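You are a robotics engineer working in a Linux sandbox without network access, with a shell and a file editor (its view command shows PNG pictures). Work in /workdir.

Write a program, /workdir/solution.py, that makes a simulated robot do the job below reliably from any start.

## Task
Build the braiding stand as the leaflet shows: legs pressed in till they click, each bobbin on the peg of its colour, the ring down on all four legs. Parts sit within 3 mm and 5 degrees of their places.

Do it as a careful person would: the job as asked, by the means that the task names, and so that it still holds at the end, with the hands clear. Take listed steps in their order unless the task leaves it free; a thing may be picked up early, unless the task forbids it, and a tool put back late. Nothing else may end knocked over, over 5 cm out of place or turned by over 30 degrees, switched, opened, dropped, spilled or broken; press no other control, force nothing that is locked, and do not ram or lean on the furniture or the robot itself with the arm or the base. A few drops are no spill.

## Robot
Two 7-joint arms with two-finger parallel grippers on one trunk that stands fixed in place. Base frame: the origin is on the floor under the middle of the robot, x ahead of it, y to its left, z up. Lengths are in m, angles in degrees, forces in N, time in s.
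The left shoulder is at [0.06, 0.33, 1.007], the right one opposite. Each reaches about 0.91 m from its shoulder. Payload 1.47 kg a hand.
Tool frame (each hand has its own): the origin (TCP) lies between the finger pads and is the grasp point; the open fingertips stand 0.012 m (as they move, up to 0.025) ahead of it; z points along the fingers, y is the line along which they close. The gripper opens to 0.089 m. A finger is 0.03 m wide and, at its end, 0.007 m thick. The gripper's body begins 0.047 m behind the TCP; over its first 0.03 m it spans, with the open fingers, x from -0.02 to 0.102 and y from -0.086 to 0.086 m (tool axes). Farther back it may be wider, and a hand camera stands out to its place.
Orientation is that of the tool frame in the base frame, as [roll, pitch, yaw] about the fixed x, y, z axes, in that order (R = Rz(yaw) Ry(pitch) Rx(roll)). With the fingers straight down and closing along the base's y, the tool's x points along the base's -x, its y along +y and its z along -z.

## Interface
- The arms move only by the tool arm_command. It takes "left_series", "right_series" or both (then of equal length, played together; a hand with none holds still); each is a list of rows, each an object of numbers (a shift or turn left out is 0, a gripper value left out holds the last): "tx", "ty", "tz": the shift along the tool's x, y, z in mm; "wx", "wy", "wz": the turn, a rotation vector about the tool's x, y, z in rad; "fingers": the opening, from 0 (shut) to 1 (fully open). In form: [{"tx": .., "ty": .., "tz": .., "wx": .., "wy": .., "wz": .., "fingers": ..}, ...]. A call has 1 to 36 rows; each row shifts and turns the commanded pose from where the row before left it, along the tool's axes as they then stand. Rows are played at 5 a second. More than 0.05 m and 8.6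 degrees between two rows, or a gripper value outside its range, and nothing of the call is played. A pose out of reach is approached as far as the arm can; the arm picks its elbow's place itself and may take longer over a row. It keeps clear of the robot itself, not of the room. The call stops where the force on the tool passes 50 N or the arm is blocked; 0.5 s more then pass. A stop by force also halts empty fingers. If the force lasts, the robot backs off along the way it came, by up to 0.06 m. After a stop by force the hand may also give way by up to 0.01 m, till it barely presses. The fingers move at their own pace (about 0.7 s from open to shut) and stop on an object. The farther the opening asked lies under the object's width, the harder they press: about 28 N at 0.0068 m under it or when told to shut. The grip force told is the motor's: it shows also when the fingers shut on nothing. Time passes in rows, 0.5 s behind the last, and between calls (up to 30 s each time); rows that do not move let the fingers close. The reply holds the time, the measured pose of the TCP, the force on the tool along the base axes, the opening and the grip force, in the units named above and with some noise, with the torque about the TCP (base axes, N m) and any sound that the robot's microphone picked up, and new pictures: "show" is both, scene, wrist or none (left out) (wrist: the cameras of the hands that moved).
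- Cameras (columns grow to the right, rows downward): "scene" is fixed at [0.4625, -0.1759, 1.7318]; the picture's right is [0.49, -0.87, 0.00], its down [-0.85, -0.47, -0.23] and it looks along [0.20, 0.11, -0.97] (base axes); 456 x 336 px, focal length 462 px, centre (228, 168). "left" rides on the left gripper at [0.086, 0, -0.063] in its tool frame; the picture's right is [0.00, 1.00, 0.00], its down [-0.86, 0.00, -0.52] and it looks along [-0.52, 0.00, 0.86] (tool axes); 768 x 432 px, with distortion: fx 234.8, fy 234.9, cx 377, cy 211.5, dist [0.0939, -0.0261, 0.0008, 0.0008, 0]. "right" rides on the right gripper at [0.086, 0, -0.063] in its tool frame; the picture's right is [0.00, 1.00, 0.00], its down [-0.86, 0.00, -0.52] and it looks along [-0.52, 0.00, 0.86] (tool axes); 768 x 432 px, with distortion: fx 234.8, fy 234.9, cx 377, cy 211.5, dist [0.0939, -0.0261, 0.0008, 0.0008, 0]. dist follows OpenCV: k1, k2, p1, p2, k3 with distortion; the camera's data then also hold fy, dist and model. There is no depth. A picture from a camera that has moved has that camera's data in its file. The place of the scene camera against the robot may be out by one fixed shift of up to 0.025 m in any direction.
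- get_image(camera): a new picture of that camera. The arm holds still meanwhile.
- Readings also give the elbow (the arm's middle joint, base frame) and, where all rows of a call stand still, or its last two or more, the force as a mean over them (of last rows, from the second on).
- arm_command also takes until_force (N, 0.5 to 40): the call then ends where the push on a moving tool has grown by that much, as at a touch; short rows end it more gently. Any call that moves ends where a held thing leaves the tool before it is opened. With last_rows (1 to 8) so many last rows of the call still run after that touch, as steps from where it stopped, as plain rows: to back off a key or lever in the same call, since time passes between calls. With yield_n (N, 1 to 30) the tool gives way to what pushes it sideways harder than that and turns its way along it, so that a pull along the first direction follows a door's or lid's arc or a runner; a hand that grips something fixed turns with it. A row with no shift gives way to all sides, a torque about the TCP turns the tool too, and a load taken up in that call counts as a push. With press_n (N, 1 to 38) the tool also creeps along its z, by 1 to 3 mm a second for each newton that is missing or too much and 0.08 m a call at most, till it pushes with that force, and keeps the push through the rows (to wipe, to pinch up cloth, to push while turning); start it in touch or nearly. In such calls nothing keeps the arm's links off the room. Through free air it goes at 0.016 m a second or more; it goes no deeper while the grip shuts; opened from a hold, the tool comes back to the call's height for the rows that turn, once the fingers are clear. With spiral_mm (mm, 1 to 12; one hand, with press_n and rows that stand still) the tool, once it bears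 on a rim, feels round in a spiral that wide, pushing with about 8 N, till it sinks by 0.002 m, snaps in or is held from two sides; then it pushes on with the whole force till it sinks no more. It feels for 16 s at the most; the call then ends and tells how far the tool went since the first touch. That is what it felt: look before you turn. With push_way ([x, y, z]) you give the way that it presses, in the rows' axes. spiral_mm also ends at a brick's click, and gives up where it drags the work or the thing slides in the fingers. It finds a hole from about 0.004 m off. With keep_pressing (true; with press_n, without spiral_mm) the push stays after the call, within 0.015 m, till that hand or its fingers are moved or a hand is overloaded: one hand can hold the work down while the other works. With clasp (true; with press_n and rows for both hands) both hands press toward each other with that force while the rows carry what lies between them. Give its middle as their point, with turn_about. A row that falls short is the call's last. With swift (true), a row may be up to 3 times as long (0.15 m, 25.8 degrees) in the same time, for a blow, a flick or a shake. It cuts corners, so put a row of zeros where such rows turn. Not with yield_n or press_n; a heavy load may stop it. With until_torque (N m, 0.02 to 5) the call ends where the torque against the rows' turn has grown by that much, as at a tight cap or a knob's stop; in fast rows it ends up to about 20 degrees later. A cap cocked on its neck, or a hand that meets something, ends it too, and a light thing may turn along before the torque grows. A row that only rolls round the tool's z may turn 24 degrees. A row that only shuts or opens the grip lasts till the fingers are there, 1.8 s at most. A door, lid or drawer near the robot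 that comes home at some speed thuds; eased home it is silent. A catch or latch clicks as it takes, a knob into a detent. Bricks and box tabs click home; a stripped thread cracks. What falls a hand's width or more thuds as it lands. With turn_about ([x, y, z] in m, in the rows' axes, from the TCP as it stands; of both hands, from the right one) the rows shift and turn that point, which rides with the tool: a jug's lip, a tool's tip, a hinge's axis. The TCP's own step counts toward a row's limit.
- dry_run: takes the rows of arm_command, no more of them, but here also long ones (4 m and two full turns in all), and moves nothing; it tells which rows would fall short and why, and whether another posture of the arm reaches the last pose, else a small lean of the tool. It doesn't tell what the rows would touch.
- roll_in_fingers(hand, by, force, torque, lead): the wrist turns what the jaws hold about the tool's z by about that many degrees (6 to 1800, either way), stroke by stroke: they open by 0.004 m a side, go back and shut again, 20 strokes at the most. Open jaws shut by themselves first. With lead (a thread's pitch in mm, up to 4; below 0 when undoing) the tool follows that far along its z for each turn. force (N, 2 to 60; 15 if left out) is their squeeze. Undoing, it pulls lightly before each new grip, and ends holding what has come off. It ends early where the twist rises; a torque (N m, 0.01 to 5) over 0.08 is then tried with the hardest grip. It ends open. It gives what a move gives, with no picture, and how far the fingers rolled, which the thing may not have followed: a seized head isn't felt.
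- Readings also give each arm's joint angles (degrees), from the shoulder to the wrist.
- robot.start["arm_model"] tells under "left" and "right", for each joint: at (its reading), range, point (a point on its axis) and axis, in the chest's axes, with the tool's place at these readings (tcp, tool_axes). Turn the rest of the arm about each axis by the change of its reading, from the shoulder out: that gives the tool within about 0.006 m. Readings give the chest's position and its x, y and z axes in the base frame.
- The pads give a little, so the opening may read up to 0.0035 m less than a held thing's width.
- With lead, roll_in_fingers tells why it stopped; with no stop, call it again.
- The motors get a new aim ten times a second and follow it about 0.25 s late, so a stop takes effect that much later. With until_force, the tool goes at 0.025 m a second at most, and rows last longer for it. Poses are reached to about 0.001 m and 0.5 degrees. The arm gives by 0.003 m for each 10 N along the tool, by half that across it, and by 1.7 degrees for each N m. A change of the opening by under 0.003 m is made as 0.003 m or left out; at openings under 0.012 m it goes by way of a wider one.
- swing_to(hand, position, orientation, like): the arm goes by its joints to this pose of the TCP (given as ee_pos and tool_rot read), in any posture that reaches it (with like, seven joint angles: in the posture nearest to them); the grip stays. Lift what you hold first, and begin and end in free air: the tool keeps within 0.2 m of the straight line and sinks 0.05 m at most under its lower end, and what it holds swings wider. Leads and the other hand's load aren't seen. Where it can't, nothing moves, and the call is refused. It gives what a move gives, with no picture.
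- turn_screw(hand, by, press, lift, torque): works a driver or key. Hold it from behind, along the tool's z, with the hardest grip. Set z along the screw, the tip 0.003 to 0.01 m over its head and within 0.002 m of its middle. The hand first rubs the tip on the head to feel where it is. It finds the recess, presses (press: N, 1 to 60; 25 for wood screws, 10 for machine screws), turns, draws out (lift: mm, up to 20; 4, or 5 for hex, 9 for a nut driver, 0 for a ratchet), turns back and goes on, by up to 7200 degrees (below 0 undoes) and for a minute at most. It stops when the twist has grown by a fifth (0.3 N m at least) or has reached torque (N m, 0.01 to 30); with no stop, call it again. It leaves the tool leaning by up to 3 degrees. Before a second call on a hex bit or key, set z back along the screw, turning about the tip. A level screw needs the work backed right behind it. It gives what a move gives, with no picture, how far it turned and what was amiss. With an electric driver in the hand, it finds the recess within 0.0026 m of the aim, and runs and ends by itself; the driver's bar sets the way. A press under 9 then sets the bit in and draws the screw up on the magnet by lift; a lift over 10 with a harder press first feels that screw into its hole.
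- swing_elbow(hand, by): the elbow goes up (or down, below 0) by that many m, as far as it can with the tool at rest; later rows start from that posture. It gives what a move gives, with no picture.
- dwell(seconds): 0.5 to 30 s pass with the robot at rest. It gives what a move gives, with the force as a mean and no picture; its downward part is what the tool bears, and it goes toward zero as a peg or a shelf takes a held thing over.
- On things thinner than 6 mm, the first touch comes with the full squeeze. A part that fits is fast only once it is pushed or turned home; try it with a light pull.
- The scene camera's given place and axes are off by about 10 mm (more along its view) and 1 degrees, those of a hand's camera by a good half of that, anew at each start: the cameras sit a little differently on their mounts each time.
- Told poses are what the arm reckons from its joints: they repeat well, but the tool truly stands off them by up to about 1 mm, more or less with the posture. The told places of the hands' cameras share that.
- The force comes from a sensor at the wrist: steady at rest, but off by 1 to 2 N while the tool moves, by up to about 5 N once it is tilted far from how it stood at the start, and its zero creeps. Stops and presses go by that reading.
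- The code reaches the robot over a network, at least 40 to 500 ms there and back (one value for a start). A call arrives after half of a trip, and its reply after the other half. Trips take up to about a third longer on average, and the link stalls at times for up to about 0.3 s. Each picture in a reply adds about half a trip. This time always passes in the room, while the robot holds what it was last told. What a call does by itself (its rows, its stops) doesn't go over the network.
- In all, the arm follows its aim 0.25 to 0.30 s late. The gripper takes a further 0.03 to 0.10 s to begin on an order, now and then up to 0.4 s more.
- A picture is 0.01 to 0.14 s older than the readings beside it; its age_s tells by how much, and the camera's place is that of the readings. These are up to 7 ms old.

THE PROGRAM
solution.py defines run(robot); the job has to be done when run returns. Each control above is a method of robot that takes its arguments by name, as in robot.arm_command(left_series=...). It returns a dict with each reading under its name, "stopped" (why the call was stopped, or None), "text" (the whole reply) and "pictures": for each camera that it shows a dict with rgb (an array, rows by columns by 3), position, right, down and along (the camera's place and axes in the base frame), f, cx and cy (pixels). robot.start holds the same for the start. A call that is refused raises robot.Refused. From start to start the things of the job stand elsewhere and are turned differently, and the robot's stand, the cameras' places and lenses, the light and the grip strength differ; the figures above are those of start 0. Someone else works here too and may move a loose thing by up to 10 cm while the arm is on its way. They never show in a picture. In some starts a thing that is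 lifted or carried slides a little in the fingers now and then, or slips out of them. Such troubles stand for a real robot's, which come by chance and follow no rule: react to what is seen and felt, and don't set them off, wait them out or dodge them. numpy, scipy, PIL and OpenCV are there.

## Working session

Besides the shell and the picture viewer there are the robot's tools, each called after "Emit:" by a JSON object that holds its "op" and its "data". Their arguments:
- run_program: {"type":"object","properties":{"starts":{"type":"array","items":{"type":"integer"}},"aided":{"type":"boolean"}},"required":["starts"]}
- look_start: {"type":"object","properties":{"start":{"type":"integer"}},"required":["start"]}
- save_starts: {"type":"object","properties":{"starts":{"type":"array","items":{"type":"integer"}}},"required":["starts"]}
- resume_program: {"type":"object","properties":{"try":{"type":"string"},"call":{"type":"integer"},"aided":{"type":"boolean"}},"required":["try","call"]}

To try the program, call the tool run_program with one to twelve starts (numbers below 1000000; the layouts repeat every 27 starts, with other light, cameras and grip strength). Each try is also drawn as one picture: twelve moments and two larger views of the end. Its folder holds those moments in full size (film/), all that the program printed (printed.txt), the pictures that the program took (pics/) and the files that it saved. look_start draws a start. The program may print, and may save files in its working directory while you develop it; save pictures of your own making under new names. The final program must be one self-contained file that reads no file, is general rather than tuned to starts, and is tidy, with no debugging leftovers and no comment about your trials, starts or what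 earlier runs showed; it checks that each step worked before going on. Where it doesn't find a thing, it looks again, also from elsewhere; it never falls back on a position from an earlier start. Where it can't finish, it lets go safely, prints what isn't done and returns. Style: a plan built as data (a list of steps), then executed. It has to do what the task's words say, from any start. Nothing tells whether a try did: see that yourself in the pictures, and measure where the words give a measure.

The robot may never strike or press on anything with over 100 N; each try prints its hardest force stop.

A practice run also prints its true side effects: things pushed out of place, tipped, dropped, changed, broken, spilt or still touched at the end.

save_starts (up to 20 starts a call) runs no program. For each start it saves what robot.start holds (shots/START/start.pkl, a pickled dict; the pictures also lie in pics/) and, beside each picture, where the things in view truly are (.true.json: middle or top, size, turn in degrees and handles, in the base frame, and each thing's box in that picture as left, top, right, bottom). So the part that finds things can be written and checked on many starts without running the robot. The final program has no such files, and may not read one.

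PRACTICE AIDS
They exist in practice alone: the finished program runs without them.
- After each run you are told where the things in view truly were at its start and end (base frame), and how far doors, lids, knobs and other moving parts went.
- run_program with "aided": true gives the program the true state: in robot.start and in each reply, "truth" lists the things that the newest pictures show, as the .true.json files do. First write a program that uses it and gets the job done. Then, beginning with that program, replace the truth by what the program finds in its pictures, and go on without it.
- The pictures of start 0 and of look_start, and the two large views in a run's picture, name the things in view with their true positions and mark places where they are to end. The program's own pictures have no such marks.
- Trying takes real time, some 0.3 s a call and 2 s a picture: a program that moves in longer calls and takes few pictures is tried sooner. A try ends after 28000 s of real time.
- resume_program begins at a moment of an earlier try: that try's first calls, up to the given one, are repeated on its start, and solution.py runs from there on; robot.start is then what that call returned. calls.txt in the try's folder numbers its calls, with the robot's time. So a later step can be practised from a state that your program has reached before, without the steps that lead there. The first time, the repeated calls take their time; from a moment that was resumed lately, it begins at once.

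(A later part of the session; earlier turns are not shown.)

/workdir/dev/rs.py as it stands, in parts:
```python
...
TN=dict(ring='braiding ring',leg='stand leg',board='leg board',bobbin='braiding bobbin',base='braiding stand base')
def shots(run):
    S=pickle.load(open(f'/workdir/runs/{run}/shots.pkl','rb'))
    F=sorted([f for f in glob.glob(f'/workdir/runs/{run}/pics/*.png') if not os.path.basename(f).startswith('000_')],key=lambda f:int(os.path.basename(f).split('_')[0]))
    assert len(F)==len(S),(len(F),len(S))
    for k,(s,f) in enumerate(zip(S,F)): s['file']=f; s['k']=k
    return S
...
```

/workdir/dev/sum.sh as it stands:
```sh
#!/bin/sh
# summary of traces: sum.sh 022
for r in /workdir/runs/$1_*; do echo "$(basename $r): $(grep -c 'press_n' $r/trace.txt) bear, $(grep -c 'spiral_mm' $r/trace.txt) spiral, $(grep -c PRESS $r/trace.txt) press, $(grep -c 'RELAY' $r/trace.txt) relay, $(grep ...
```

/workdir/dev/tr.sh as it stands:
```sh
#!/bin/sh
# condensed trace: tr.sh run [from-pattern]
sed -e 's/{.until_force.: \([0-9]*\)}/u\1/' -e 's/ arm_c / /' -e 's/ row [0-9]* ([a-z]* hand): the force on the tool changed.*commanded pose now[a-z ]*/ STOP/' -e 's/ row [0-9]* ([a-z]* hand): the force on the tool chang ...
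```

Emit:
{"op": "run_program", "data": {"starts": [3,4,7,8,9,10,11,15], "aided": true}}

```text
start 3: the program ran to its end; ended at 879 s after 414 calls; force stops 0; side effects: none; picture: runs/024_start3/film.png
truly, at the start (base frame, m): braiding stand base middle [0.681, -0.149, 0.763], turned -96.0 degrees; braiding bobbin middle [0.689, 0.036, 0.771], turned 10.0 degrees; braiding bobbin middle [0.577, 0.203, 0.76], turned -103.0 degrees; braiding bobbin middle [0.781, 0.036, 0.771], turned -156.0 degrees; braiding bobbin middle [0.631, 0.036, 0.771], turned -40.0 degrees; braiding ring middle [0.631, -0.4, 0.776], turned -114.0 degrees; stand leg middle [0.573, 0.106, 0.813], turned -90.0 degrees; stand leg middle [0.631, 0.106, 0.813], turned -90.0 degrees; stand leg middle [0.689, 0.106, 0.813], turned -90.0 degrees; stand leg middle [0.747, 0.106, 0.813], turned -90.0 degrees; spool pack middle [0.572, 0.375, 0.759], turned -95.0 degrees; spool pack middle [0.66, 0.375, 0.759], turned -84.0 degrees; spool pack middle [0.572, 0.469, 0.759], turned -86.0 degrees; mat middle [0.66, 0.422, 0.742], turned -90.0 degrees; leg board middle [0.66, 0.07, 0.755], turned -90.0 degrees; spool pack middle [0.66, 0.469, 0.759], turned -92.0 degrees
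truly, at the end (base frame, m): braiding stand base middle [0.68, -0.149, 0.763], turned -97.0 degrees; braiding bobbin middle [0.615, -0.067, 0.784], turned 3.0 degrees; braiding bobbin middle [0.598, -0.214, 0.784], turned -142.0 degrees; braiding bobbin middle [0.745, -0.232, 0.784], turned -137.0 degrees; braiding bobbin middle [0.762, -0.084, 0.784], turned -73.0 degrees; braiding ring middle [0.68, -0.149, 0.858], turned -97.0 degrees; stand leg middle [0.714, -0.192, 0.807], turned -118.0 degrees; stand leg middle [0.723, -0.115, 0.807], turned -118.0 degrees; stand leg middle [0.646, -0.106, 0.807], turned -110.0 degrees; stand leg middle [0.637, -0.183, 0.807], turned -122.0 degrees; spool pack middle [0.572, 0.375, 0.759], turned -95.0 degrees; spool pack middle [0.572, 0.469, 0.759], turned -86.0 degrees; ring rest middle [0.631, -0.4, 0.753], turned -114.0 degrees; spool pack middle [0.66, 0.375, 0.759], turned -84.0 degrees; spool pack middle [0.66, 0.469, 0.759], turned -92.0 degrees; mat middle [0.66, 0.422, 0.742], turned -90.0 degrees
press in the leg by the yellow peg: things are not quite as they seemed.
press in the leg by the yellow peg: the leg is not where it was.
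put the ring down on the legs: the base is not where it was.
put the ring down on the legs: the base is not where it was.
put the ring down on the legs: the base is not where it was.
put the ring down on the legs: the base is not where it was.
The stand is built.

start 4: the program ran to its end; ended at 476 s after 279 calls; force stops 0; side effects: none; picture: runs/024_start4/film.png
truly, at the start (base frame, m): braiding stand base middle [0.66, -0.05, 0.763], turned -90.0 degrees; braiding bobbin middle [0.689, 0.136, 0.771], turned 10.0 degrees; braiding bobbin middle [0.691, 0.262, 0.76], turned 122.0 degrees; braiding bobbin middle [0.779, 0.084, 0.76], turned 105.0 degrees; braiding bobbin middle [0.631, 0.136, 0.771], turned -40.0 degrees; braiding ring middle [0.647, -0.282, 0.776], turned -77.0 degrees; stand leg middle [0.573, 0.206, 0.813], turned -90.0 degrees; stand leg middle [0.631, 0.206, 0.813], turned -90.0 degrees; stand leg middle [0.689, 0.206, 0.813], turned -90.0 degrees; stand leg middle [0.747, 0.206, 0.813], turned -90.0 degrees; ring rest middle [0.647, -0.282, 0.753], turned -77.0 degrees; spool pack middle [0.572, 0.475, 0.759], turned -95.0 degrees; leg board middle [0.66, 0.17, 0.755], turned -90.0 degrees
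truly, at the end (base frame, m): braiding stand base middle [0.66, -0.05, 0.763], turned -90.0 degrees; braiding bobbin middle [0.586, 0.024, 0.784], turned 0.0 degrees; braiding bobbin middle [0.586, -0.125, 0.784], turned 165.0 degrees; braiding bobbin middle [0.733, -0.124, 0.784], turned 144.0 degrees; braiding bobbin middle [0.734, 0.024, 0.784], turned -83.0 degrees; braiding ring middle [0.66, -0.05, 0.858], turned -90.0 degrees; stand leg middle [0.699, -0.089, 0.807], turned -103.0 degrees; stand leg middle [0.699, -0.011, 0.807], turned -101.0 degrees; stand leg middle [0.621, -0.089, 0.807], turned -115.0 degrees; stand leg middle [0.621, -0.011, 0.807], turned -106.0 degrees; spool pack middle [0.572, 0.475, 0.759], turned -95.0 degrees; calculator middle [0.3, -0.53, 0.81], turned 174.0 degrees; ring rest middle [0.647, -0.282, 0.753], turned -77.0 degrees; spool pack middle [0.66, 0.475, 0.759], turned -84.0 degrees; spool pack middle [0.572, 0.569, 0.759], turned -86.0 degrees; rubber stamp middle [0.33, -0.65, 0.839], turned -172.0 degrees
put the blue bobbin on its peg: things are not quite as they seemed.
The stand is built.

start 7: the program ran to its end; ended at 483 s after 276 calls; force stops 0; side effects: none; picture: runs/024_start7/film.png
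truly, at the start (base frame, m): braiding stand base middle [0.674, -0.088, 0.763], turned -87.0 degrees; braiding bobbin middle [0.689, 0.086, 0.771], turned 10.0 degrees; braiding bobbin middle [0.658, 0.245, 0.76], turned -115.0 degrees; braiding bobbin middle [0.771, 0.085, 0.771], turned -119.0 degrees; braiding bobbin middle [0.631, 0.086, 0.771], turned -40.0 degrees; braiding ring middle [0.621, -0.326, 0.776], turned -90.0 degrees; stand leg middle [0.573, 0.156, 0.813], turned -90.0 degrees; stand leg middle [0.631, 0.156, 0.813], turned -90.0 degrees; stand leg middle [0.689, 0.156, 0.813], turned -90.0 degrees; stand leg middle [0.747, 0.156, 0.813], turned -90.0 degrees; spool pack middle [0.572, 0.425, 0.759], turned -95.0 degrees; leg board middle [0.66, 0.12, 0.755], turned -90.0 degrees; spool pack middle [0.66, 0.425, 0.759], turned -84.0 degrees
truly, at the end (base frame, m): braiding stand base middle [0.674, -0.088, 0.763], turned -87.0 degrees; braiding bobbin middle [0.597, -0.017, 0.784], turned -1.0 degrees; braiding bobbin middle [0.604, -0.165, 0.784], turned -136.0 degrees; braiding bobbin middle [0.752, -0.157, 0.784], turned -84.0 degrees; braiding bobbin middle [0.744, -0.01, 0.784], turned -69.0 degrees; braiding ring middle [0.674, -0.088, 0.858], turned -87.0 degrees; stand leg middle [0.711, -0.047, 0.807], turned -100.0 degrees; stand leg middle [0.633, -0.051, 0.807], turned -111.0 degrees; stand leg middle [0.637, -0.128, 0.807], turned -135.0 degrees; stand leg middle [0.715, -0.125, 0.807], turned -126.0 degrees; spool pack middle [0.572, 0.425, 0.759], turned -95.0 degrees; ring rest middle [0.621, -0.326, 0.753], turned -90.0 degrees; spool pack middle [0.572, 0.519, 0.759], turned -86.0 degrees; spool pack middle [0.66,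 0.425, 0.759], turned -84.0 degrees; calculator middle [0.3, -0.58, 0.81], turned 174.0 degrees; mat middle [0.66, 0.472, 0.742], turned -90.0 degrees
The stand is built.

start 8: the program ran to its end; ended at 579 s after 274 calls; force stops 0; side effects: none; picture: runs/024_start8/film.png
truly, at the start (base frame, m): braiding stand base middle [0.701, -0.086, 0.763], turned -85.0 degrees; braiding bobbin middle [0.739, 0.086, 0.771], turned 10.0 degrees; braiding bobbin middle [0.562, 0.14, 0.76], turned -37.0 degrees; braiding bobbin middle [0.818, 0.077, 0.771], turned -120.0 degrees; braiding bobbin middle [0.681, 0.086, 0.771], turned -40.0 degrees; braiding ring middle [0.673, -0.363, 0.776], turned -67.0 degrees; stand leg middle [0.623, 0.156, 0.813], turned -90.0 degrees; stand leg middle [0.681, 0.156, 0.813], turned -90.0 degrees; stand leg middle [0.739, 0.156, 0.813], turned -90.0 degrees; stand leg middle [0.797, 0.156, 0.813], turned -90.0 degrees; spool pack middle [0.622, 0.425, 0.759], turned -95.0 degrees; leg board middle [0.71, 0.12, 0.755], turned -90.0 degrees; ring rest middle [0.673, -0.363, 0.753], turned -67.0 degrees
truly, at the end (base frame, m): braiding stand base middle [0.7, -0.085, 0.763], turned -85.0 degrees; braiding bobbin middle [0.62, -0.018, 0.784], turned -7.0 degrees; braiding bobbin middle [0.633, -0.165, 0.784], turned -26.0 degrees; braiding bobbin middle [0.78, -0.152, 0.784], turned -83.0 degrees; braiding bobbin middle [0.768, -0.005, 0.784], turned -85.0 degrees; braiding ring middle [0.7, -0.085, 0.858], turned -85.0 degrees; stand leg middle [0.742, -0.12, 0.807], turned -120.0 degrees; stand leg middle [0.736, -0.043, 0.807], turned -111.0 degrees; stand leg middle [0.665, -0.127, 0.807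], turned -109.0 degrees; stand leg middle [0.658, -0.05, 0.807], turned -112.0 degrees; spool pack middle [0.622, 0.425, 0.759], turned -95.0 degrees; calculator middle [0.35, -0.58, 0.81], turned 174.0 degrees; spool pack middle [0.622, 0.519, 0.759], turned -86.0 degrees; ring rest middle [0.673, -0.363, 0.753], turned -67.0 degrees; spool pack middle [0.71, 0.425, 0.759], turned -84.0 degrees; mat middle [0.71, 0.472, 0.742], turned -90.0 degrees
The stand is built.

start 9: the program ran to its end; ended at 956 s after 570 calls; force stops 0; side effects: bs yellow on the floor; picture: runs/024_start9/film.png
truly, at the start (base frame, m): braiding stand base middle [0.682, -0.077, 0.763], turned -91.0 degrees; braiding bobbin middle [0.689, 0.086, 0.771], turned 10.0 degrees; braiding bobbin middle [0.499, 0.172, 0.76], turned -116.0 degrees; braiding bobbin middle [0.747, 0.086, 0.771], turned 60.0 degrees; braiding bobbin middle [0.631, 0.086, 0.771], turned -40.0 degrees; braiding ring middle [0.645, -0.321, 0.776], turned -94.0 degrees; stand leg middle [0.573, 0.156, 0.813], turned -90.0 degrees; stand leg middle [0.631, 0.156, 0.813], turned -90.0 degrees; stand leg middle [0.689, 0.156, 0.813], turned -90.0 degrees; stand leg middle [0.747, 0.156, 0.813], turned -90.0 degrees; spool pack middle [0.572, 0.425, 0.759], turned -95.0 degrees; leg board middle [0.66, 0.12, 0.755], turned -90.0 degrees; ring rest middle [0.645, -0.321, 0.753], turned -94.0 degrees; spool pack middle [0.66, 0.425, 0.759], turned -84.0 degrees; spool pack middle [0.572, 0.519, 0.759], turned -86.0 degrees; mat middle [0.66, 0.472, 0.742], turned -90.0 degrees
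truly, at the end (base frame, m): braiding stand base middle [0.682, -0.077, 0.763], turned -91.0 degrees; braiding bobbin middle [0.689, 0.086, 0.771], turned 10.0 degrees; braiding bobbin middle [0.42, 0.322, 0.018], turned 3.0 degrees; braiding bobbin middle [0.754, -0.152, 0.784], turned 92.0 degrees; braiding bobbin middle [0.757, -0.005, 0.784], turned -76.0 degrees; braiding ring middle [0.645, -0.321, 0.776], turned -94.0 degrees; stand leg middle [0.721, -0.039, 0.807], turned -110.0 degrees; stand leg middle [0.643, -0.037, 0.807], turned -115.0 degrees; stand leg middle [0.72, -0.117, 0.807], turned -137.0 degrees; stand leg middle [0.642, -0.115, 0.807], turned -100.0 degrees; spool pack middle [0.572, 0.425, 0.759], turned -95.0 degrees; spool pack middle [0.572, 0.519, 0.759], turned -86.0 degrees; ring rest middle [0.645, -0.321, 0.753], turned -94.0 degrees; spool pack middle [0.66, 0.425, 0.759], turned -84.0 degrees; calculator middle [0.3, -0.58, 0.81], turned 174.0 degrees; mat middle [0.66, 0.472, 0.742], turned -90.0 degrees
put the yellow bobbin on its peg: the yellow bobbin has slipped out of the fingers.
put the yellow bobbin on its peg: the yellow bobbin is not to be found.
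put the yellow bobbin on its peg: the yellow bobbin is not to be found.
put the yellow bobbin on its peg: there is no way to bring the yellow bobbin to its place.
put the yellow bobbin on its peg: there is no way to bring the yellow bobbin to its place.
put the yellow bobbin on its peg: the yellow bobbin is not to be found.
put the yellow bobbin on its peg: the yellow bobbin is not to be found.
put the yellow bobbin on its peg: the yellow bobbin is not to be found.
put the yellow bobbin on its peg: the yellow bobbin is not to be found.
put the yellow bobbin on its peg: the yellow bobbin is not to be found.
Not done: put the yellow bobbin on its peg; put the red bobbin on its peg; check the legs and the bobbins; put the ring down on the legs; check the whole stand; take the hands away.

start 10: the program ran to its end; ended at 524 s after 280 calls; force stops 0; side effects: none; picture: runs/024_start10/film.png
truly, at the start (base frame, m): braiding stand base middle [0.672, -0.033, 0.763], turned -92.0 degrees; braiding bobbin middle [0.689, 0.136, 0.771], turned 10.0 degrees; braiding bobbin middle [0.812, 0.155, 0.76], turned 179.0 degrees; braiding bobbin middle [0.747, 0.136, 0.771], turned 60.0 degrees; braiding bobbin middle [0.631, 0.136, 0.771], turned -40.0 degrees; braiding ring middle [0.644, -0.273, 0.776], turned -76.0 degrees; stand leg middle [0.573, 0.206, 0.813], turned -90.0 degrees; stand leg middle [0.631, 0.206, 0.813], turned -90.0 degrees; stand leg middle [0.689, 0.206, 0.813], turned -90.0 degrees; stand leg middle [0.747, 0.206, 0.813], turned -90.0 degrees; leg board middle [0.66, 0.17, 0.755], turned -90.0 degrees; spool pack middle [0.572, 0.475, 0.759], turned -95.0 degrees
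truly, at the end (base frame, m): braiding stand base middle [0.672, -0.033, 0.763], turned -92.0 degrees; braiding bobbin middle [0.601, 0.043, 0.784], turned -9.0 degrees; braiding bobbin middle [0.596, -0.105, 0.784], turned 168.0 degrees; braiding bobbin middle [0.744, -0.109, 0.784], turned 90.0 degrees; braiding bobbin middle [0.749, 0.038, 0.784], turned -81.0 degrees; braiding ring middle [0.672, -0.033, 0.858], turned -92.0 degrees; stand leg middle [0.71, -0.073, 0.807], turned -112.0 degrees; stand leg middle [0.712, 0.005, 0.807], turned -106.0 degrees; stand leg middle [0.632, -0.071, 0.807], turned -103.0 degrees; stand leg middle [0.634, 0.007, 0.807], turned -98.0 degrees; spool pack middle [0.572, 0.475, 0.759], turned -95.0 degrees; calculator middle [0.3, -0.53, 0.81], turned 174.0 degrees; ring rest middle [0.644, -0.273, 0.753], turned -76.0 degrees; spool pack middle [0.66, 0.475, 0.759], turned -84.0 degrees; spool pack middle [0.572, 0.569, 0.759], turned -86.0 degrees; rubber stamp middle [0.33, -0.65, 0.839], turned -172.0 degrees
check the legs and the bobbins: the robot refused: it found no way there; nothing moved.
The stand is built.

start 11: the program ran to its end; ended at 568 s after 321 calls; force stops 0; side effects: none; picture: runs/024_start11/film.png
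truly, at the start (base frame, m): braiding stand base middle [0.681, -0.081, 0.763], turned -93.0 degrees; braiding bobbin middle [0.689, 0.086, 0.771], turned 10.0 degrees; braiding bobbin middle [0.508, -0.004, 0.76], turned 1.0 degrees; braiding bobbin middle [0.747, 0.086, 0.771], turned 60.0 degrees; braiding bobbin middle [0.631, 0.086, 0.771], turned -40.0 degrees; braiding ring middle [0.641, -0.314, 0.776], turned -113.0 degrees; stand leg middle [0.573, 0.156, 0.813], turned -90.0 degrees; stand leg middle [0.631, 0.156, 0.813], turned -90.0 degrees; stand leg middle [0.689, 0.156, 0.813], turned -90.0 degrees; stand leg middle [0.747, 0.156, 0.813], turned -90.0 degrees; ring rest middle [0.641, -0.314, 0.753], turned -113.0 degrees; leg board middle [0.66, 0.12, 0.755], turned -90.0 degrees; spool pack middle [0.572, 0.425, 0.759], turned -95.0 degrees
truly, at the end (base frame, m): braiding stand base middle [0.681, -0.081, 0.763], turned -93.0 degrees; braiding bobbin middle [0.612, -0.004, 0.784], turned 0.0 degrees; braiding bobbin middle [0.604, -0.151, 0.784], turned -8.0 degrees; braiding bobbin middle [0.752, -0.159, 0.784], turned 91.0 degrees; braiding bobbin middle [0.76, -0.011, 0.784], turned -77.0 degrees; braiding ring middle [0.681, -0.081, 0.858], turned -93.0 degrees; stand leg middle [0.722, -0.044, 0.807], turned -113.0 degrees; stand leg middle [0.644, -0.04, 0.807], turned -103.0 degrees; stand leg middle [0.718, -0.122, 0.807], turned -118.0 degrees; stand leg middle [0.64, -0.118, 0.807], turned -94.0 degrees; spool pack middle [0.572, 0.425, 0.759], turned -95.0 degrees; spool pack middle [0.572, 0.519, 0.759], turned -86.0 degrees; ring rest middle [0.641, -0.314, 0.753], turned -113.0 degrees; spool pack middle [0.66, 0.425,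 0.759], turned -84.0 degrees; calculator middle [0.3, -0.58, 0.81], turned 174.0 degrees; mat middle [0.66, 0.472, 0.742], turned -90.0 degrees
put the blue bobbin on its peg: the blue bobbin has slipped out of the fingers.
put the red bobbin on its peg: the red bobbin has slipped out of the fingers.
The stand is built.

start 15: the program ran to its end; ended at 602 s after 307 calls; force stops 0; side effects: none; picture: runs/024_start15/film.png
truly, at the start (base frame, m): braiding stand base middle [0.66, -0.05, 0.763], turned -90.0 degrees; braiding bobbin middle [0.689, 0.136, 0.771], turned 10.0 degrees; braiding bobbin middle [0.81, 0.176, 0.76], turned 99.0 degrees; braiding bobbin middle [0.766, 0.08, 0.764], turned 88.0 degrees; braiding bobbin middle [0.631, 0.136, 0.771], turned -40.0 degrees; braiding ring middle [0.652, -0.257, 0.776], turned -89.0 degrees; stand leg middle [0.573, 0.206, 0.813], turned -90.0 degrees; stand leg middle [0.631, 0.206, 0.813], turned -90.0 degrees; stand leg middle [0.689, 0.206, 0.813], turned -90.0 degrees; stand leg middle [0.747, 0.206, 0.813], turned -90.0 degrees; ring rest middle [0.652, -0.257, 0.753], turned -89.0 degrees; leg board middle [0.66, 0.17, 0.755], turned -90.0 degrees; spool pack middle [0.572, 0.475, 0.759], turned -95.0 degrees
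truly, at the end (base frame, m): braiding stand base middle [0.659, -0.049, 0.763], turned -90.0 degrees; braiding bobbin middle [0.585, 0.025, 0.784], turned -7.0 degrees; braiding bobbin middle [0.585, -0.123, 0.784], turned 81.0 degrees; braiding bobbin middle [0.733, -0.123, 0.784], turned -174.0 degrees; braiding bobbin middle [0.733, 0.025, 0.784], turned -83.0 degrees; braiding ring middle [0.659, -0.049, 0.858], turned -90.0 degrees; stand leg middle [0.698, -0.088, 0.807], turned -102.0 degrees; stand leg middle [0.698, -0.01, 0.807], turned -100.0 degrees; stand leg middle [0.62, -0.088, 0.807], turned -106.0 degrees; stand leg middle [0.62, -0.01, 0.807], turned -103.0 degrees; spool pack middle [0.572, 0.475, 0.759], turned -95.0 degrees; calculator middle [0.3, -0.53, 0.81], turned 174.0 degrees; spool pack middle [0.66, 0.475, 0.759], turned -84.0 degrees; ring rest middle [0.652, -0.257, 0.753], turned -89.0 degrees; spool pack middle [0.572, 0.569, 0.759], turned -86.0 degrees; rubber stamp middle [0.33, -0.65, 0.839], turned -172.0 degrees
put the green bobbin on its peg: the green bobbin lies otherwise than it seemed to.
put the blue bobbin on its peg: things are not quite as they seemed.
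The stand is built.
```

```bash
cd /workdir/dev; ./sum.sh 024; ./tr.sh 024_start9 | sed -n '/== put the yellow/,$p' | cut -c1-190 | head -24;  ./tr.sh 024_start11 | grep -B9 -A8 "slipped" | cut -c1-190
```

```text
024_start10: 1 bear, 0 spiral, 0 press, 0 relay, 0 lost, real 681.
024_start11: 2 bear, 0 spiral, 1 press, 0 relay, 0 lost, real 727.
024_start15: 1 bear, 0 spiral, 0 press, 2 relay, 0 lost, real 775.
024_start3: 4 bear, 1 spiral, 4 press, 0 relay, 5 lost, real 1124
024_start4: 0 bear, 0 spiral, 0 press, 0 relay, 0 lost, real 638.
024_start7: 0 bear, 0 spiral, 0 press, 0 relay, 0 lost, real 643.
024_start8: 1 bear, 0 spiral, 0 press, 0 relay, 0 lost, real 705.
024_start9: 0 bear, 0 spiral, 0 press, 0 relay, 0 lost, real 1150
== put the yellow bobbin on its peg
 CHOOSE yellow bobbin right cost 2.6 final [.4958 .1710 .7760|30.0 40.0 0.0] [.6025 -.1511 .8004|14.9 40.0 0.2] .0356
178 316s l 6 [.7562 -.0016 1.0206|-66.5 39.9 0.2] o42.5 F [0.3 0.2 -0.3]
179 319s swing l 0 [.4599 .3602 1.0204|-14.9 35.1 0.1] o42.5 F [0.1 0.3 -0.2] J [-10 -37 2 153 27 33 -42] 
181 323s r 19 [.4960 .1716 1.0189|29.7 39.6 0.0] o52.5 F [-0.4 -1.8 -0.8] J [-76 -24 122 106 12 22 15] 
 look 46 yellow bobbin err[-0.4 -0.2 0.1] t0.0/0
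183 332s r 10 u6 [.4956 .1707 .8449|30.2 39.6 -0.0] o52.5 F [-0.4 -1.8 -0.7]
 look 47 yellow bobbin err[0. -0.1 0.1] t0.0/0
185 334s r 2 [.4966 .1704 .8355|30.0 40.1 0.3] o52.5 F [-0.3 -1.6 -0.5]
186 337s r 4 u6 [.4962 .1700 .7759|30.3 40.2 -0.3] o52.5 F [-0.2 -1.7 -0.7]
187 338s r 1 [.4962 .1698 .7760|30.4 40.2 -0.4] o35.9 F [-0.2 -1.5 -0.4]
188 340s r 6 [.4958 .1696 .8253|30.3 40.2 -0.3] o35.9 F [-0.3 -1.8 -0.9]
 held 48 0.64 yellow bobbin err[0.4 -0.4 0.6] t0.3/0 chg [0.8 -0.6 0.1 0. 0. 0. ]
 look 48 
 CHOOSE yellow bobbin right cost 0.4 final [.4958 .1696 .8253|30.3 40.2 -0.3] [.6019 -.1503 .8003|14.0 40.0 0.1] .0359
191 343s r 18 [.5040 .1439 .9404|29.0 40.0 -0.3] o0.0 F [0. -1.8 -0.9] J [-82 -27 129 115 18 9 11] row 7 (right hand): the held thing left the tool; the commanded pose is now the measured on
 MISHAP the yellow bobbin has slipped out of the fingers
 find 0 yellow bobbin LOST
193 347s r 12 [.6516 -.1476 .9397|44.9 25.1 0.3] o88.8 F [-0.6 -1.2 -0.7] J [-137 -19 148 106 37 39 -55] heard: thud
 look 49 
 find 1 yellow bobbin LOST
196 350s r 12 [.5410 -.1571 .9403|-5.1 52.3 -0.0] o88.8 F [0.3 -1.7 0.3] J [-59 -31 90 150 21 -11 24] 
 look 50 
 find 2 yellow bobbin LOST
170 298s swing r 0 [.4594 -.3604 1.0203|15.2 35.2 -0.1] o0.0 F [0.4 0. 0.7] J [-10 -37 1 153 26 33 -42] 
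172 301s l 12 [.6283 .0868 1.0188|-30.1 39.9 0.1] o52.4 F [-0.3 -0.1 -0.4] J [0 5 22 120 9 15 -16] 
 look 42 blue bobbin err[0.5 0.6 -0.2] t0.0/0
174 309s l 10 u6 [.6287 .0870 .8557|-30.1 40.0 0.1] o52.4 F [-0.2 0. -0.3]
 look 43 blue bobbin err[0.5 -0.6 -0. ] t0.1/0
176 311s l 2 [.6285 .0858 .8470|-30.1 40.0 0.1] o52.4 F [-0.4 -0.3 -0.8]
177 314s l 5 u6 [.6292 .0866 .7868|-30.1 40.0 0.1] o52.4 F [-0.4 -0.2 -0.6]
178 316s l 1 [.6290 .0864 .7868|-30.1 40.0 0.1] o35.6 F [-0.5 -0.6 -0.5]
179 318s l 6 [.6288 .0861 .8367|-30.1 40.0 0.1] o0.0 F [-0.2 -0.1 -0.7] J row 6 (left hand): the held thing left the tool; the commanded pose is now the measured one
 MISHAP the blue bobbin has slipped out of the fingers
 find 0 blue bobbin LOST
181 319s l 4 [.6287 .0860 .9193|-30.1 39.9 0.1] o0.0 F [-0.3 -0.2 -0.6]
182 322s l 7 [.6518 -.0117 .9198|-45.1 25.1 -0.1] o88.8 F [-0.2 -0.2 -0.5]
 look 44 
 find 1 blue bobbin LOST
185 324s l 2 [.6517 -.0114 .9400|-45.1 25.1 -0.1] o88.8 F [0. -0.7 -0.8]
186 327s l 13 [.5419 -.0016 .9401|5.1 52.0 -0.1] o88.8 F [-0.4 -0.2 -0.9] J [72 11 -32 122 -75 31 110] 
 look 45 
--
231 415s swing r 0 [.4601 -.3600 1.0187|14.9 35.1 0.2] o42.4 F [0.6 -0.6 0.7] J [-9 -36 1 153 26 33 -42] 
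233 418s l 13 [.6868 .0857 1.0191|-15.0 39.8 0.3] o52.4 F [-0.1 -0.3 -0.7] J [-4 17 28 105 -31 22 29] 
 look 58 red bobbin err[-0. -0.8 -0.5] t0.0/0
235 426s l 10 u6 [.6863 .0856 .8565|-15.0 39.8 0.3] o52.4 F [-0.5 -0.3 -0.7]
 look 59 red bobbin err[-0.1 -1. -0.5] t0.0/0
237 428s l 2 [.6865 .0846 .8461|-15.2 40.2 -0.1] o52.4 F [0.1 0.3 -0.3]
238 431s l 4 u6 [.6863 .0849 .7862|-15.2 40.2 -0.1] o52.4 F [-0.3 -0.2 -0.8]
239 432s l 1 [.6861 .0845 .7860|-14.7 40.2 -0.1] o35.6 F [-0.4 -0.2 -0.7]
240 434s l 6 [.6853 .0844 .8366|-15.0 39.9 -0.1] o0.0 F [-0.5 -0.4 -0.9] J row 6 (left hand): the held thing left the tool; the commanded pose is now the measured one
 MISHAP the red bobbin has slipped out of the fingers
 find 0 red bobbin LOST
242 436s l 4 [.6851 .0845 .9191|-15.0 39.9 -0.0] o0.0 F [-0.4 -0.3 -1. ]
243 439s l 8 [.6518 -.0110 .9198|-44.7 25.0 -0.2] o88.8 F [-0.2 -0.2 -0.7]
 look 60 
 find 1 red bobbin LOST
246 441s l 2 [.6511 -.0113 .9395|-44.7 25.0 -0.2] o88.8 F [-0.2 -0.3 -0.6]
247 444s l 13 [.5418 -.0012 .9398|4.8 52.2 0.2] o88.8 F [-0.4 -0.3 -0.8] J [29 10 14 122 -82 38 112] 
 look 61 
```

```bash
cd /workdir/dev; ./tr.sh 024_start3 | sed -n '/== put the ring/,/== check the whole/p' | cut -c1-170 | grep -v "^[0-9]* [0-9]*s [lr] [0-9] " | head -70; ./tr.sh 024_start10 | grep -B6 -A4 "REFUSED" | cut -c1-330; for s in 4 15; do ./tr.sh 024_start$s | grep -B6 -A5 "not quite" | cut -c1-170; done
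```

```text
== put the ring down on the legs
 CHOOSE ring right cost 1.6 final [.6092 -.4496 .7850|-23.7 10.3 -0.3] [.6711 -.2038 .8672|-6.5 10.0 0.0] 0.054
274 611s r 19 [.6091 -.4499 1.0215|-23.5 10.2 -0.6] o86.0 F [-0.4 -0.8 0.3] J [117 -14 -122 99 -17 63 23] 
 look 68 ring err[1.4 -2.7 1. ] t0.3/0 y0.3
276 620s r 10 u6 [.6093 -.4492 .8550|-23.5 10.2 -0.6] o86.0 F [-0.6 -1. 0.6]
 look 69 ring err[1.2 -2.9 2.8] t0.5/0 y0.3
 held 70 0.79 ring err[0.9 -2.4 4.9] t0.4/0 y0.0 chg [-0.7 -1.5 0.8 -0.7 -0.2 -0.1]
 look 70 
 CHOOSE ring right cost 0.5 final [.6099 -.4509 .8365|-24.0 9.9 0.5] [.6762 -.2022 .8662|-6.4 9.5 0.5] .0547
284 636s r 15 [.6765 -.2020 .9307|-6.4 9.7 0.5] o54.7 F [0. -0.8 -1.2] J [153 -36 -127 89 -36 61 39] 
 held 71 0.72 ring err[1.1 -2.5 4.9] t0.3/0 y-0.5 chg [-0.2 -0.5 0.3 -0. -0.1 -0.1]
 look 71 base err[2.8 -2.9 2. ] t0.0/0 y0.3
 slide_in [.6759 -.2024 .8662|-6.6 9.4 0.6]
288 644s r 15 u8 [.6752 -.2022 .8832|-6.4 9.3 0.6] o54.7 F [-1.7 -1.4 0.1] J STOP
289 647s r 10 {'press_n': 9} [.6746 -.2027 .8689|-6.5 9.7 0.6] o54.7 F [-0.7 -1.7 7. ]
290 648s r 10 u4 [.6746 -.2026 .8689|-6.5 9.8 0.5] o54.7 F [-1.2 -1.2 0.9] J STOP
291 650s r 14 u16 [.6747 -.2026 .8689|-6.5 9.8 0.5] o54.7 F [-1.6 -1.4 1.8] J STOP
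 look 72 base err[3.1 -3. 1.7] t0.0/0 y0.4; ring err[3.1 -3. 4.6] t0.5/0 y0.4
 PRESS the ring [0. 2.9 0.5] False
 look 73 base err[2. -2.3 2.1] t0.1/0 y0.3; ring err[1.9 -2.2 4.4] t0.3/0 y0.6
301 666s r 14 u16 [.7437 -.1548 .8958|15.0 14.5 0.1] o0.0 F [-0.7 -1.3 1.9] J STOP
 look 74 base err[2.8 -1.9 1.6] t0.0/0 y0.3; ring err[2.7 -1.9 4.3] t0.4/0 y0.5
 look 75 base err[2.7 -2.3 1.7] t0.0/0 y0.3; ring err[2.6 -2.2 4.2] t0.3/0 y0.5
310 682s r 14 u16 [.6868 -.2040 .8948|15.0 9.7 -0.0] o0.0 F [-0.3 -1. 0.5] J STOP
 look 76 base err[3.2 -1.9 1.6] t0.0/0 y0.4; ring err[3.2 -1.9 5. ] t0.3/0 y0.3
 look 77 ?base LOST; ?ring LOST LOST base LOST ring LOST leg LOST leg LOST leg LOST leg LOST green bobbin LOST blue bobbin LOST yellow bobbin LOST red bobbin
 MISHAP the base is not where it was
 find 1 base LOST
 find 1 ring LOST
 find 1 leg LOST
 find 1 leg LOST
 find 1 leg LOST
 find 1 leg LOST
 find 1 green bobbin LOST
 find 1 blue bobbin LOST
 find 1 yellow bobbin LOST
 find 1 red bobbin LOST
 look 78 
 find 2 base err[3. -2.5 2. ] t0.0/0 y0.2
 PRESS the ring [0. 3.5 0.3] False
 look 79 base err[1.9 -2.2 2.1] t0.0/0 y0.2; ring err[1.8 -2.2 4.3] t0.5/0 y0.5
326 710s r 14 u16 [.7431 -.1557 .8957|15.2 15.1 -0.0] o0.0 F [-1. -1.7 2. ] J STOP
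 look 80 base err[2.7 -2. 1.6] t0.0/0 y0.4; ring err[2.6 -2. 4.6] t0.3/0 y0.4
 look 81 base err[2.6 -2.3 1.7] t0.0/0 y0.4; ring err[2.5 -2.3 4.3] t0.4/0 y0.4
335 725s r 14 u16 [.6869 -.2040 .8946|15.1 9.6 -0.1] o0.0 F [-0.5 -1.1 1. ] J STOP
 look 82 ?base LOST; ?ring LOST LOST base LOST ring LOST leg LOST leg LOST leg LOST leg LOST green bobbin LOST blue bobbin LOST yellow bobbin LOST red bobbin
 MISHAP the base is not where it was
 find 1 base err[3.4 -2.5 1.5] t0.0/0 y0.1
 PRESS the ring [0. 2.6 0.3] False
 look 83 base err[2.9 -2.2 1.6] t0.0/0 y0.5; ring err[2.9 -2.2 4.3] t0.3/0 y0.4
 look 84 base err[2.6 -2.6 1.7] t0.0/0 y0.4; ring err[2.5 -2.6 4.2] t0.3/0 y0.4
347 745s r 14 u16 [.6856 -.2039 .8947|14.9 10.4 -0.2] o0.0 F [-0.4 -1.2 0.6] J STOP
 look 85 base err[1.9 -2. 1.8] t0.0/0 y0.2; ring err[1.8 -2. 4.3] t0.3/0 y0.4
 look 86 base err[1.7 -2.2 2. ] t0.0/0 y0.2; ring err[1.7 -2.2 4.2] t0.3/0 y0.4
356 760s r 14 u16 [.7439 -.1555 .8955|15.3 14.7 -0.4] o0.0 F [-0.3 -1.3 0.7] J STOP
 look 87 ?base err[1.7 -2.2 2. ] t0.0/0 y0.2; ?ring err[1.7 -2.2 4.2] t0.3/0 y0.4
 look 88 ?base err[1.7 -2.2 2. ] t0.0/0 y0.2; ?ring err[1.7 -2.2 4.2] t0.3/0 y0.4
365 775s r 14 u16 [.6378 -.1419 .8944|14.9 10.1 -0.1] o0.0 F [-0.5 -1.4 0.4] J STOP
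 look 89 ?base LOST; ?ring LOST LOST base LOST ring LOST leg LOST leg LOST leg LOST leg LOST green bobbin LOST blue bobbin LOST yellow bobbin LOST red bobbin
 MISHAP the base is not where it was
 find 1 base LOST
 find 1 ring LOST
 find 1 leg LOST
 find 1 leg LOST
 find 1 leg LOST
 find 1 leg LOST
 find 1 green bobbin LOST
 find 1 blue bobbin LOST
 find 1 yellow bobbin LOST
 find 1 red bobbin LOST
222 422s l 9 [.5317 .0460 .9397|5.1 51.9 -0.4] o88.8 F [1.2 -0.8 -1. ]
 look 58 base err[-0.3 -0.4 -0.5] t0.0/0 y0.3; leg err[-0.6 -0.5 -1.4] t0.0/0; leg err[-0.2 -0.7 -1.4] t0.0/0; leg err[-0.3 -0.1 -1.4] t0.0/0; leg err[0.1 -0.4 -1.7] t0.0/0; green bobbin err[-0.4 -0.9 -0.6] t0.0/0; blue bobbin err[-0.8 -0.5 -0.4] t0.0/0; yellow bobbin err[-0.7 -0.3 0.1] t0.0/0; red bobbin err[-1.2 -0. 0.6] t0.0/
225 424s l 2 [.5316 .0461 .9491|5.1 51.9 -0.4] o88.8 F [1.3 -0.7 -1.1]
226 428s l 12 [.6712 .2568 .9491|-65.0 55.1 0.1] o88.8 F [0.2 -0.5 0.3] J [-35 61 51 58 -169 -56 98] 
 look 59 base err[-0.3 -1.3 -0.3] t0.0/0 y0.2; leg err[-0.6 -1.5 -1.4] t0.0/0; leg err[-0.2 -1.7 -1.6] t0.0/0; leg err[-0.4 -1. -1.4] t0.0/0; leg err[0.1 -1.3 -1.5] t0.0/0; green bobbin err[-0.4 -1.8 -1.1] t0.0/0; blue bobbin err[-0.8 -1.5 0. ] t0.0/0; yellow bobbin err[-0.7 -1.2 -0.5] t0.0/0; red bobbin err[-1.1 -0.9 -0.2] t0.0
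228 430s l 4 [.6701 .2560 1.0198|-64.9 55.0 0.2] o88.8 F [0.2 -0.6 0.5]
229 swing_to REFUSED it found no way there; nothing moved
 MISHAP the robot refused: it found no way there; nothing moved
231 435s l 11 [.5309 .0462 1.0202|5.5 52.0 -0.3] o88.8 F [1.2 0. -0.7] J [103 68 -109 105 -112 -49 175] 
 look 60 base err[-0.9 -0.5 -0.5] t0.0/0 y0.2; leg err[-1.2 -0.5 -1. ] t0.0/0; leg err[-0.8 -0.8 -1.6] t0.0/0; leg err[-0.9 -0.1 -1.2] t0.0/0; leg err[-0.6 -0.4 -1.4] t0.0/0; green bobbin err[-1. -0.9 -0.6] t0.0/0; blue bobbin err[-1.4 -0.6 0.2] t0.0/0; ?yellow bobbin err[-1.3 -0.3 -0.6] t0.1/0; red bobbin err[-1.8 -0. 0.1] t0.0
234 440s l 11 [.6720 .2565 1.0203|-65.0 54.9 -0.1] o88.8 F [0. -0.4 0.2] J [4 56 -44 52 -89 -89 80] 
 held 42 0.47 blue bobbin err[-2.4 -1.2 -7.3] t0.1/0 chg [-2. -0.7 -7.1 0. -0. -0. ]
 look 42 
 CHOOSE blue bobbin left cost 1.1 final [.6265 .1343 .8367|-15.0 39.9 -0.1] [.7330 .0252 .8073|-57.6 40.0 -0.0] .0355
172 301s l 11 [.7326 .0247 .9021|-57.3 39.9 -0.2] o35.5 F [-1.1 -0.1 -1.5] J [-22 58 59 85 -37 28 -21] 
 held 43 0.68 blue bobbin err[-1.3 -1.5 0.3] t0.2/0 chg [1.3 -2.4 7.1 0. 0. -0. ]
 look 43 base err[-1.3 -0.8 -0.2] t0.0/0 y-0.1
 MISHAP things are not quite as they seemed
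 CHOOSE blue bobbin left cost 0.7 final [.7326 .0247 .9021|-57.3 39.9 -0.2] [.7320 .0275 .7996|-57.6 40.0 -0.1] .0355
175 303s l 2 [.7319 .0276 .9018|-57.8 39.8 -0.2] o35.5 F [-0.7 -0.1 -1.5]
 held 44 0.75 blue bobbin err[-1.2 -0.9 0.1] t0.3/0 chg [-0.1 -0.2 0.2 0. 0. 0. ]
 look 44 base err[-1.5 -1. 0.1] t0.1/0 y-0.1
177 307s l 4 u6 [.7322 .0274 .8497|-57.8 39.8 -0.2] o35.5 F [-0.8 -0.2 -1.4]
 held 50 0.49 blue bobbin err[-3.8 0.5 -3.5] t0.2/0 chg [-0.8 -0.6 -4.8 0. 0. -0. ]
 look 50 
 CHOOSE blue bobbin left cost 0.9 final [.6249 .1360 .8382|-14.9 39.9 -0.3] [.7294 .0276 .8050|-57.4 40.1 0.2] .0357
201 410s l 11 [.7297 .0271 .8990|-57.4 40.0 -0.1] o35.7 F [-0.4 0.1 -0.5] J [-23 58 60 86 -39 27 -20] 
 held 51 0.67 blue bobbin err[-3.2 -0.3 3.4] t0.0/0 chg [0.4 -2.8 8. 0. -0. -0. ]
 look 51 base err[-2.7 0.4 2. ] t0.1/0 y0.2
 MISHAP things are not quite as they seemed
 CHOOSE blue bobbin left cost 1.9 final [.7297 .0271 .8990|-57.4 40.0 -0.1] [.7291 .0313 .7986|-57.2 39.9 -0.1] .0357
204 413s l 2 [.7288 .0311 .8986|-57.4 40.0 -0.1] o35.7 F [-0.6 0.1 -0.8]
 held 52 0.72 blue bobbin err[-2.8 -0.8 3.2] t0.1/0 chg [0.3 -0.5 0.2 0. -0. -0. ]
 look 52 base err[-2.7 0.1 2. ] t0.2/0 y0.2
206 417s l 4 u6 [.7291 .0311 .8487|-57.4 40.0 -0.1] o35.7 F [-0.6 0.1 -0.2]
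```

```bash
cd /workdir/dev; python - <<'E'
from rs import *
np.set_printoptions(precision=0,suppress=True)
for run,ks in (('024_start9',(48,49,50,51,52,53)),('024_start11',(43,44,45,59,60,61))):
    S=shots(run)
    for k in ks: print(run,k,[(np.array(x['centre'])*1000,x['tilt']) for x in S[k]['truth'] if x['name']==TN['bobbin'] and abs(x['centre'][2]-0.784)>0.001])
E
./tr.sh 023_start21 | grep -B4 -A12 "slipped" | cut -c1-150 | grep -E "find|left the|CHOOSE|held"; grep -h misfits ../runs/02[1-4]*/trace.txt | awk 'NF>30' | sed 's/.*\(\[[^]]*\]\) clicked/\1/' | tr '\n' ' '; echo; grep calib ../runs/024*/trace.txt | sed -e 's/array//g' -e 's/  */ /g' -e 's/..\/runs.//' -e 's/.trace.txt//' | cut -c1-200
```

```text
024_start9 48 [(array([689.,  86., 771.]), 0), (array([499., 171., 809.]), 0)]
024_start9 49 [(array([689.,  86., 771.]), 0), (array([420., 322.,  18.]), 90)]
024_start9 50 [(array([689.,  86., 771.]), 0), (array([420., 322.,  18.]), 90)]
024_start9 51 [(array([689.,  86., 771.]), 0), (array([420., 322.,  18.]), 90)]
024_start9 52 [(array([689.,  86., 771.]), 0), (array([420., 322.,  18.]), 90)]
024_start9 53 [(array([689.,  86., 771.]), 0), (array([420., 322.,  18.]), 90)]
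024_start11 43 [(array([689.,  85., 771.]), 0), (array([508.,  -4., 760.]), 0), (array([631.,  85., 771.]), 0)]
024_start11 44 [(array([689.,  85., 771.]), 0), (array([508.,  -4., 760.]), 0), (array([632.,  83., 771.]), 0)]
024_start11 45 [(array([689.,  85., 771.]), 0), (array([508.,  -4., 760.]), 0), (array([632.,  83., 771.]), 0)]
024_start11 59 [(array([689.,  85., 771.]), 0)]
024_start11 60 [(array([690.,  83., 771.]), 0)]
024_start11 61 [(array([690.,  83., 771.]), 0)]
151 314s r 6 [.7605 -.0340 .8186|93.4 19.2 -15.8] o0.0 F [0.5 0.2 -0.1] J row 5 (right hand): the held thing left the tool; the commanded pose is now 
 find 0 green bobbin LOST
 find 1 green bobbin LOST
 find 2 green bobbin err[-0.6 0.9 -0.2] t90.0/90
 CHOOSE green bobbin right cost 33.8 RELAY [.7616 -.0325 .7759|93.8 9.7 -15.2] [.5870 .2030 .7765|29.9 10.0 -0.0] .0356
[ 0.  -0.4  0. ] 4 [0.  0.2 0.1] 4 [ 0.  -0.1  0. ] 4 [ 0.  -0.   0.2] 4 [ 0.  -0.6  0. ] 4 [ 0.  -0.3  0.3] 4 [ 0.  -0.6  0. ] 4 [0.  0.4 0.1] 4 [0. 0. 0.] 4 [0.  0.4 0.3] 4 [ 0.  -0.3  0. ] 4 [0.  0.4 0.3] 4 [ 0.  -0.3  0. ] 4 [0.  0.3 0.1] 4 [ 0.  -0.3  0. ] 4 [ 0.  -0.3  0.3] 4 [0.  0.1 0. ] 4 [0.  0.5 0.2] 4 [0.  0.2 0. ] 4 [ 0.  -0.1  0.2] 4 [ 0.  -0.5  0. ] 4 [0.  0.  0.3] 4 [ 0.  -0.5  0. ] 4 [0.  0.  0.3] 4 [0. 0. 0.] 4 [0.  0.4 0.3] 4 [ 0.  -0.1  0. ] 4 [0.  0.3 0.3] 4 [ 0. -0.  0.] 4 [0.  0.2 0.4] 4 [ 0.  -0.4  0. ] 4 [0.  0.2 0.3] 4 [0.  0.4 0. ] 4 [0.  0.4 0.1] 4 
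024_start10: calib True base err[-0.5 -0.8 -0.4] t0.0/0 y0.2 0.7395956715185421 [([-2.1, 6.4, 3.9, -0.2, -0.3, -0.1]), ([-0.7, -3.2, 3.8, -0.2, -0.3, 0.5])]
024_start11: calib True base err[ 0.8 -0.7 -0.4] t0.1/0 y0.1 0.7396013776691818 [([ 0.4, -1.2, 6. , 0.3, 0.3, -0.4]), ([ 3.7, -0.6, -5.9, 0.1, 0.1, 0.5])]
024_start15: calib True base err[-1.7 1.3 0.6] t0.0/0 y0.3 0.7406234331748189 [([ 7.6, -3.3, -8.6, -0. , -0.2, -0. ]), ([ 1.9, 5.8, 7.8, 0.1, 0.4, -0. ])]
024_start3: calib True base err[ 0.8 -0.7 1.2] t0.1/0 y0.0 0.7412145243213742 [([ 6.3, 2.7, 1.2, 0.4, -0.6, 0.3]), ([-0.1, 5.3, -2.1, 0.8, -0.7, -0.3])]
024_start4: calib True base err[-1.3 -1.2 -0.5] t0.1/0 y-0.0 0.7394822309550653 [([-2.2, 1.2, 7.9, -0.8, 0.5, -0.1]), ([-5.4, -4.4, -8.5, 0.5, 0.7, 0. ])]
024_start7: calib True base err[ 0. -0.3 0.3] t0.0/0 y-0.1 0.7403170561889357 [([ 6.2, -1.2, -7. , -1. , -0.7, 0.1]), ([ 1.5, 5.1, 0.3, -0.1, -0.3, 0.1])]
024_start8: calib True base err[-0.4 -0.6 -0.3] t0.0/0 y0.1 0.739733296898137 [([ 2.5, 2.4, -6. , -0.6, -0.6, 0. ]), ([-0.7, -1.5, -1.2, -0.6, -0. , 0.2])]
024_start9: calib True base err[-0.5 0.1 0.1] t0.0/0 y-0.1 0.7400783729423656 [([ 3.3, 0.3, 7.2, -0.1, -0.2, -0.1]), ([ 3.9, -3.7, -6.5, -0.1, 0.1, -0.1])]
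```

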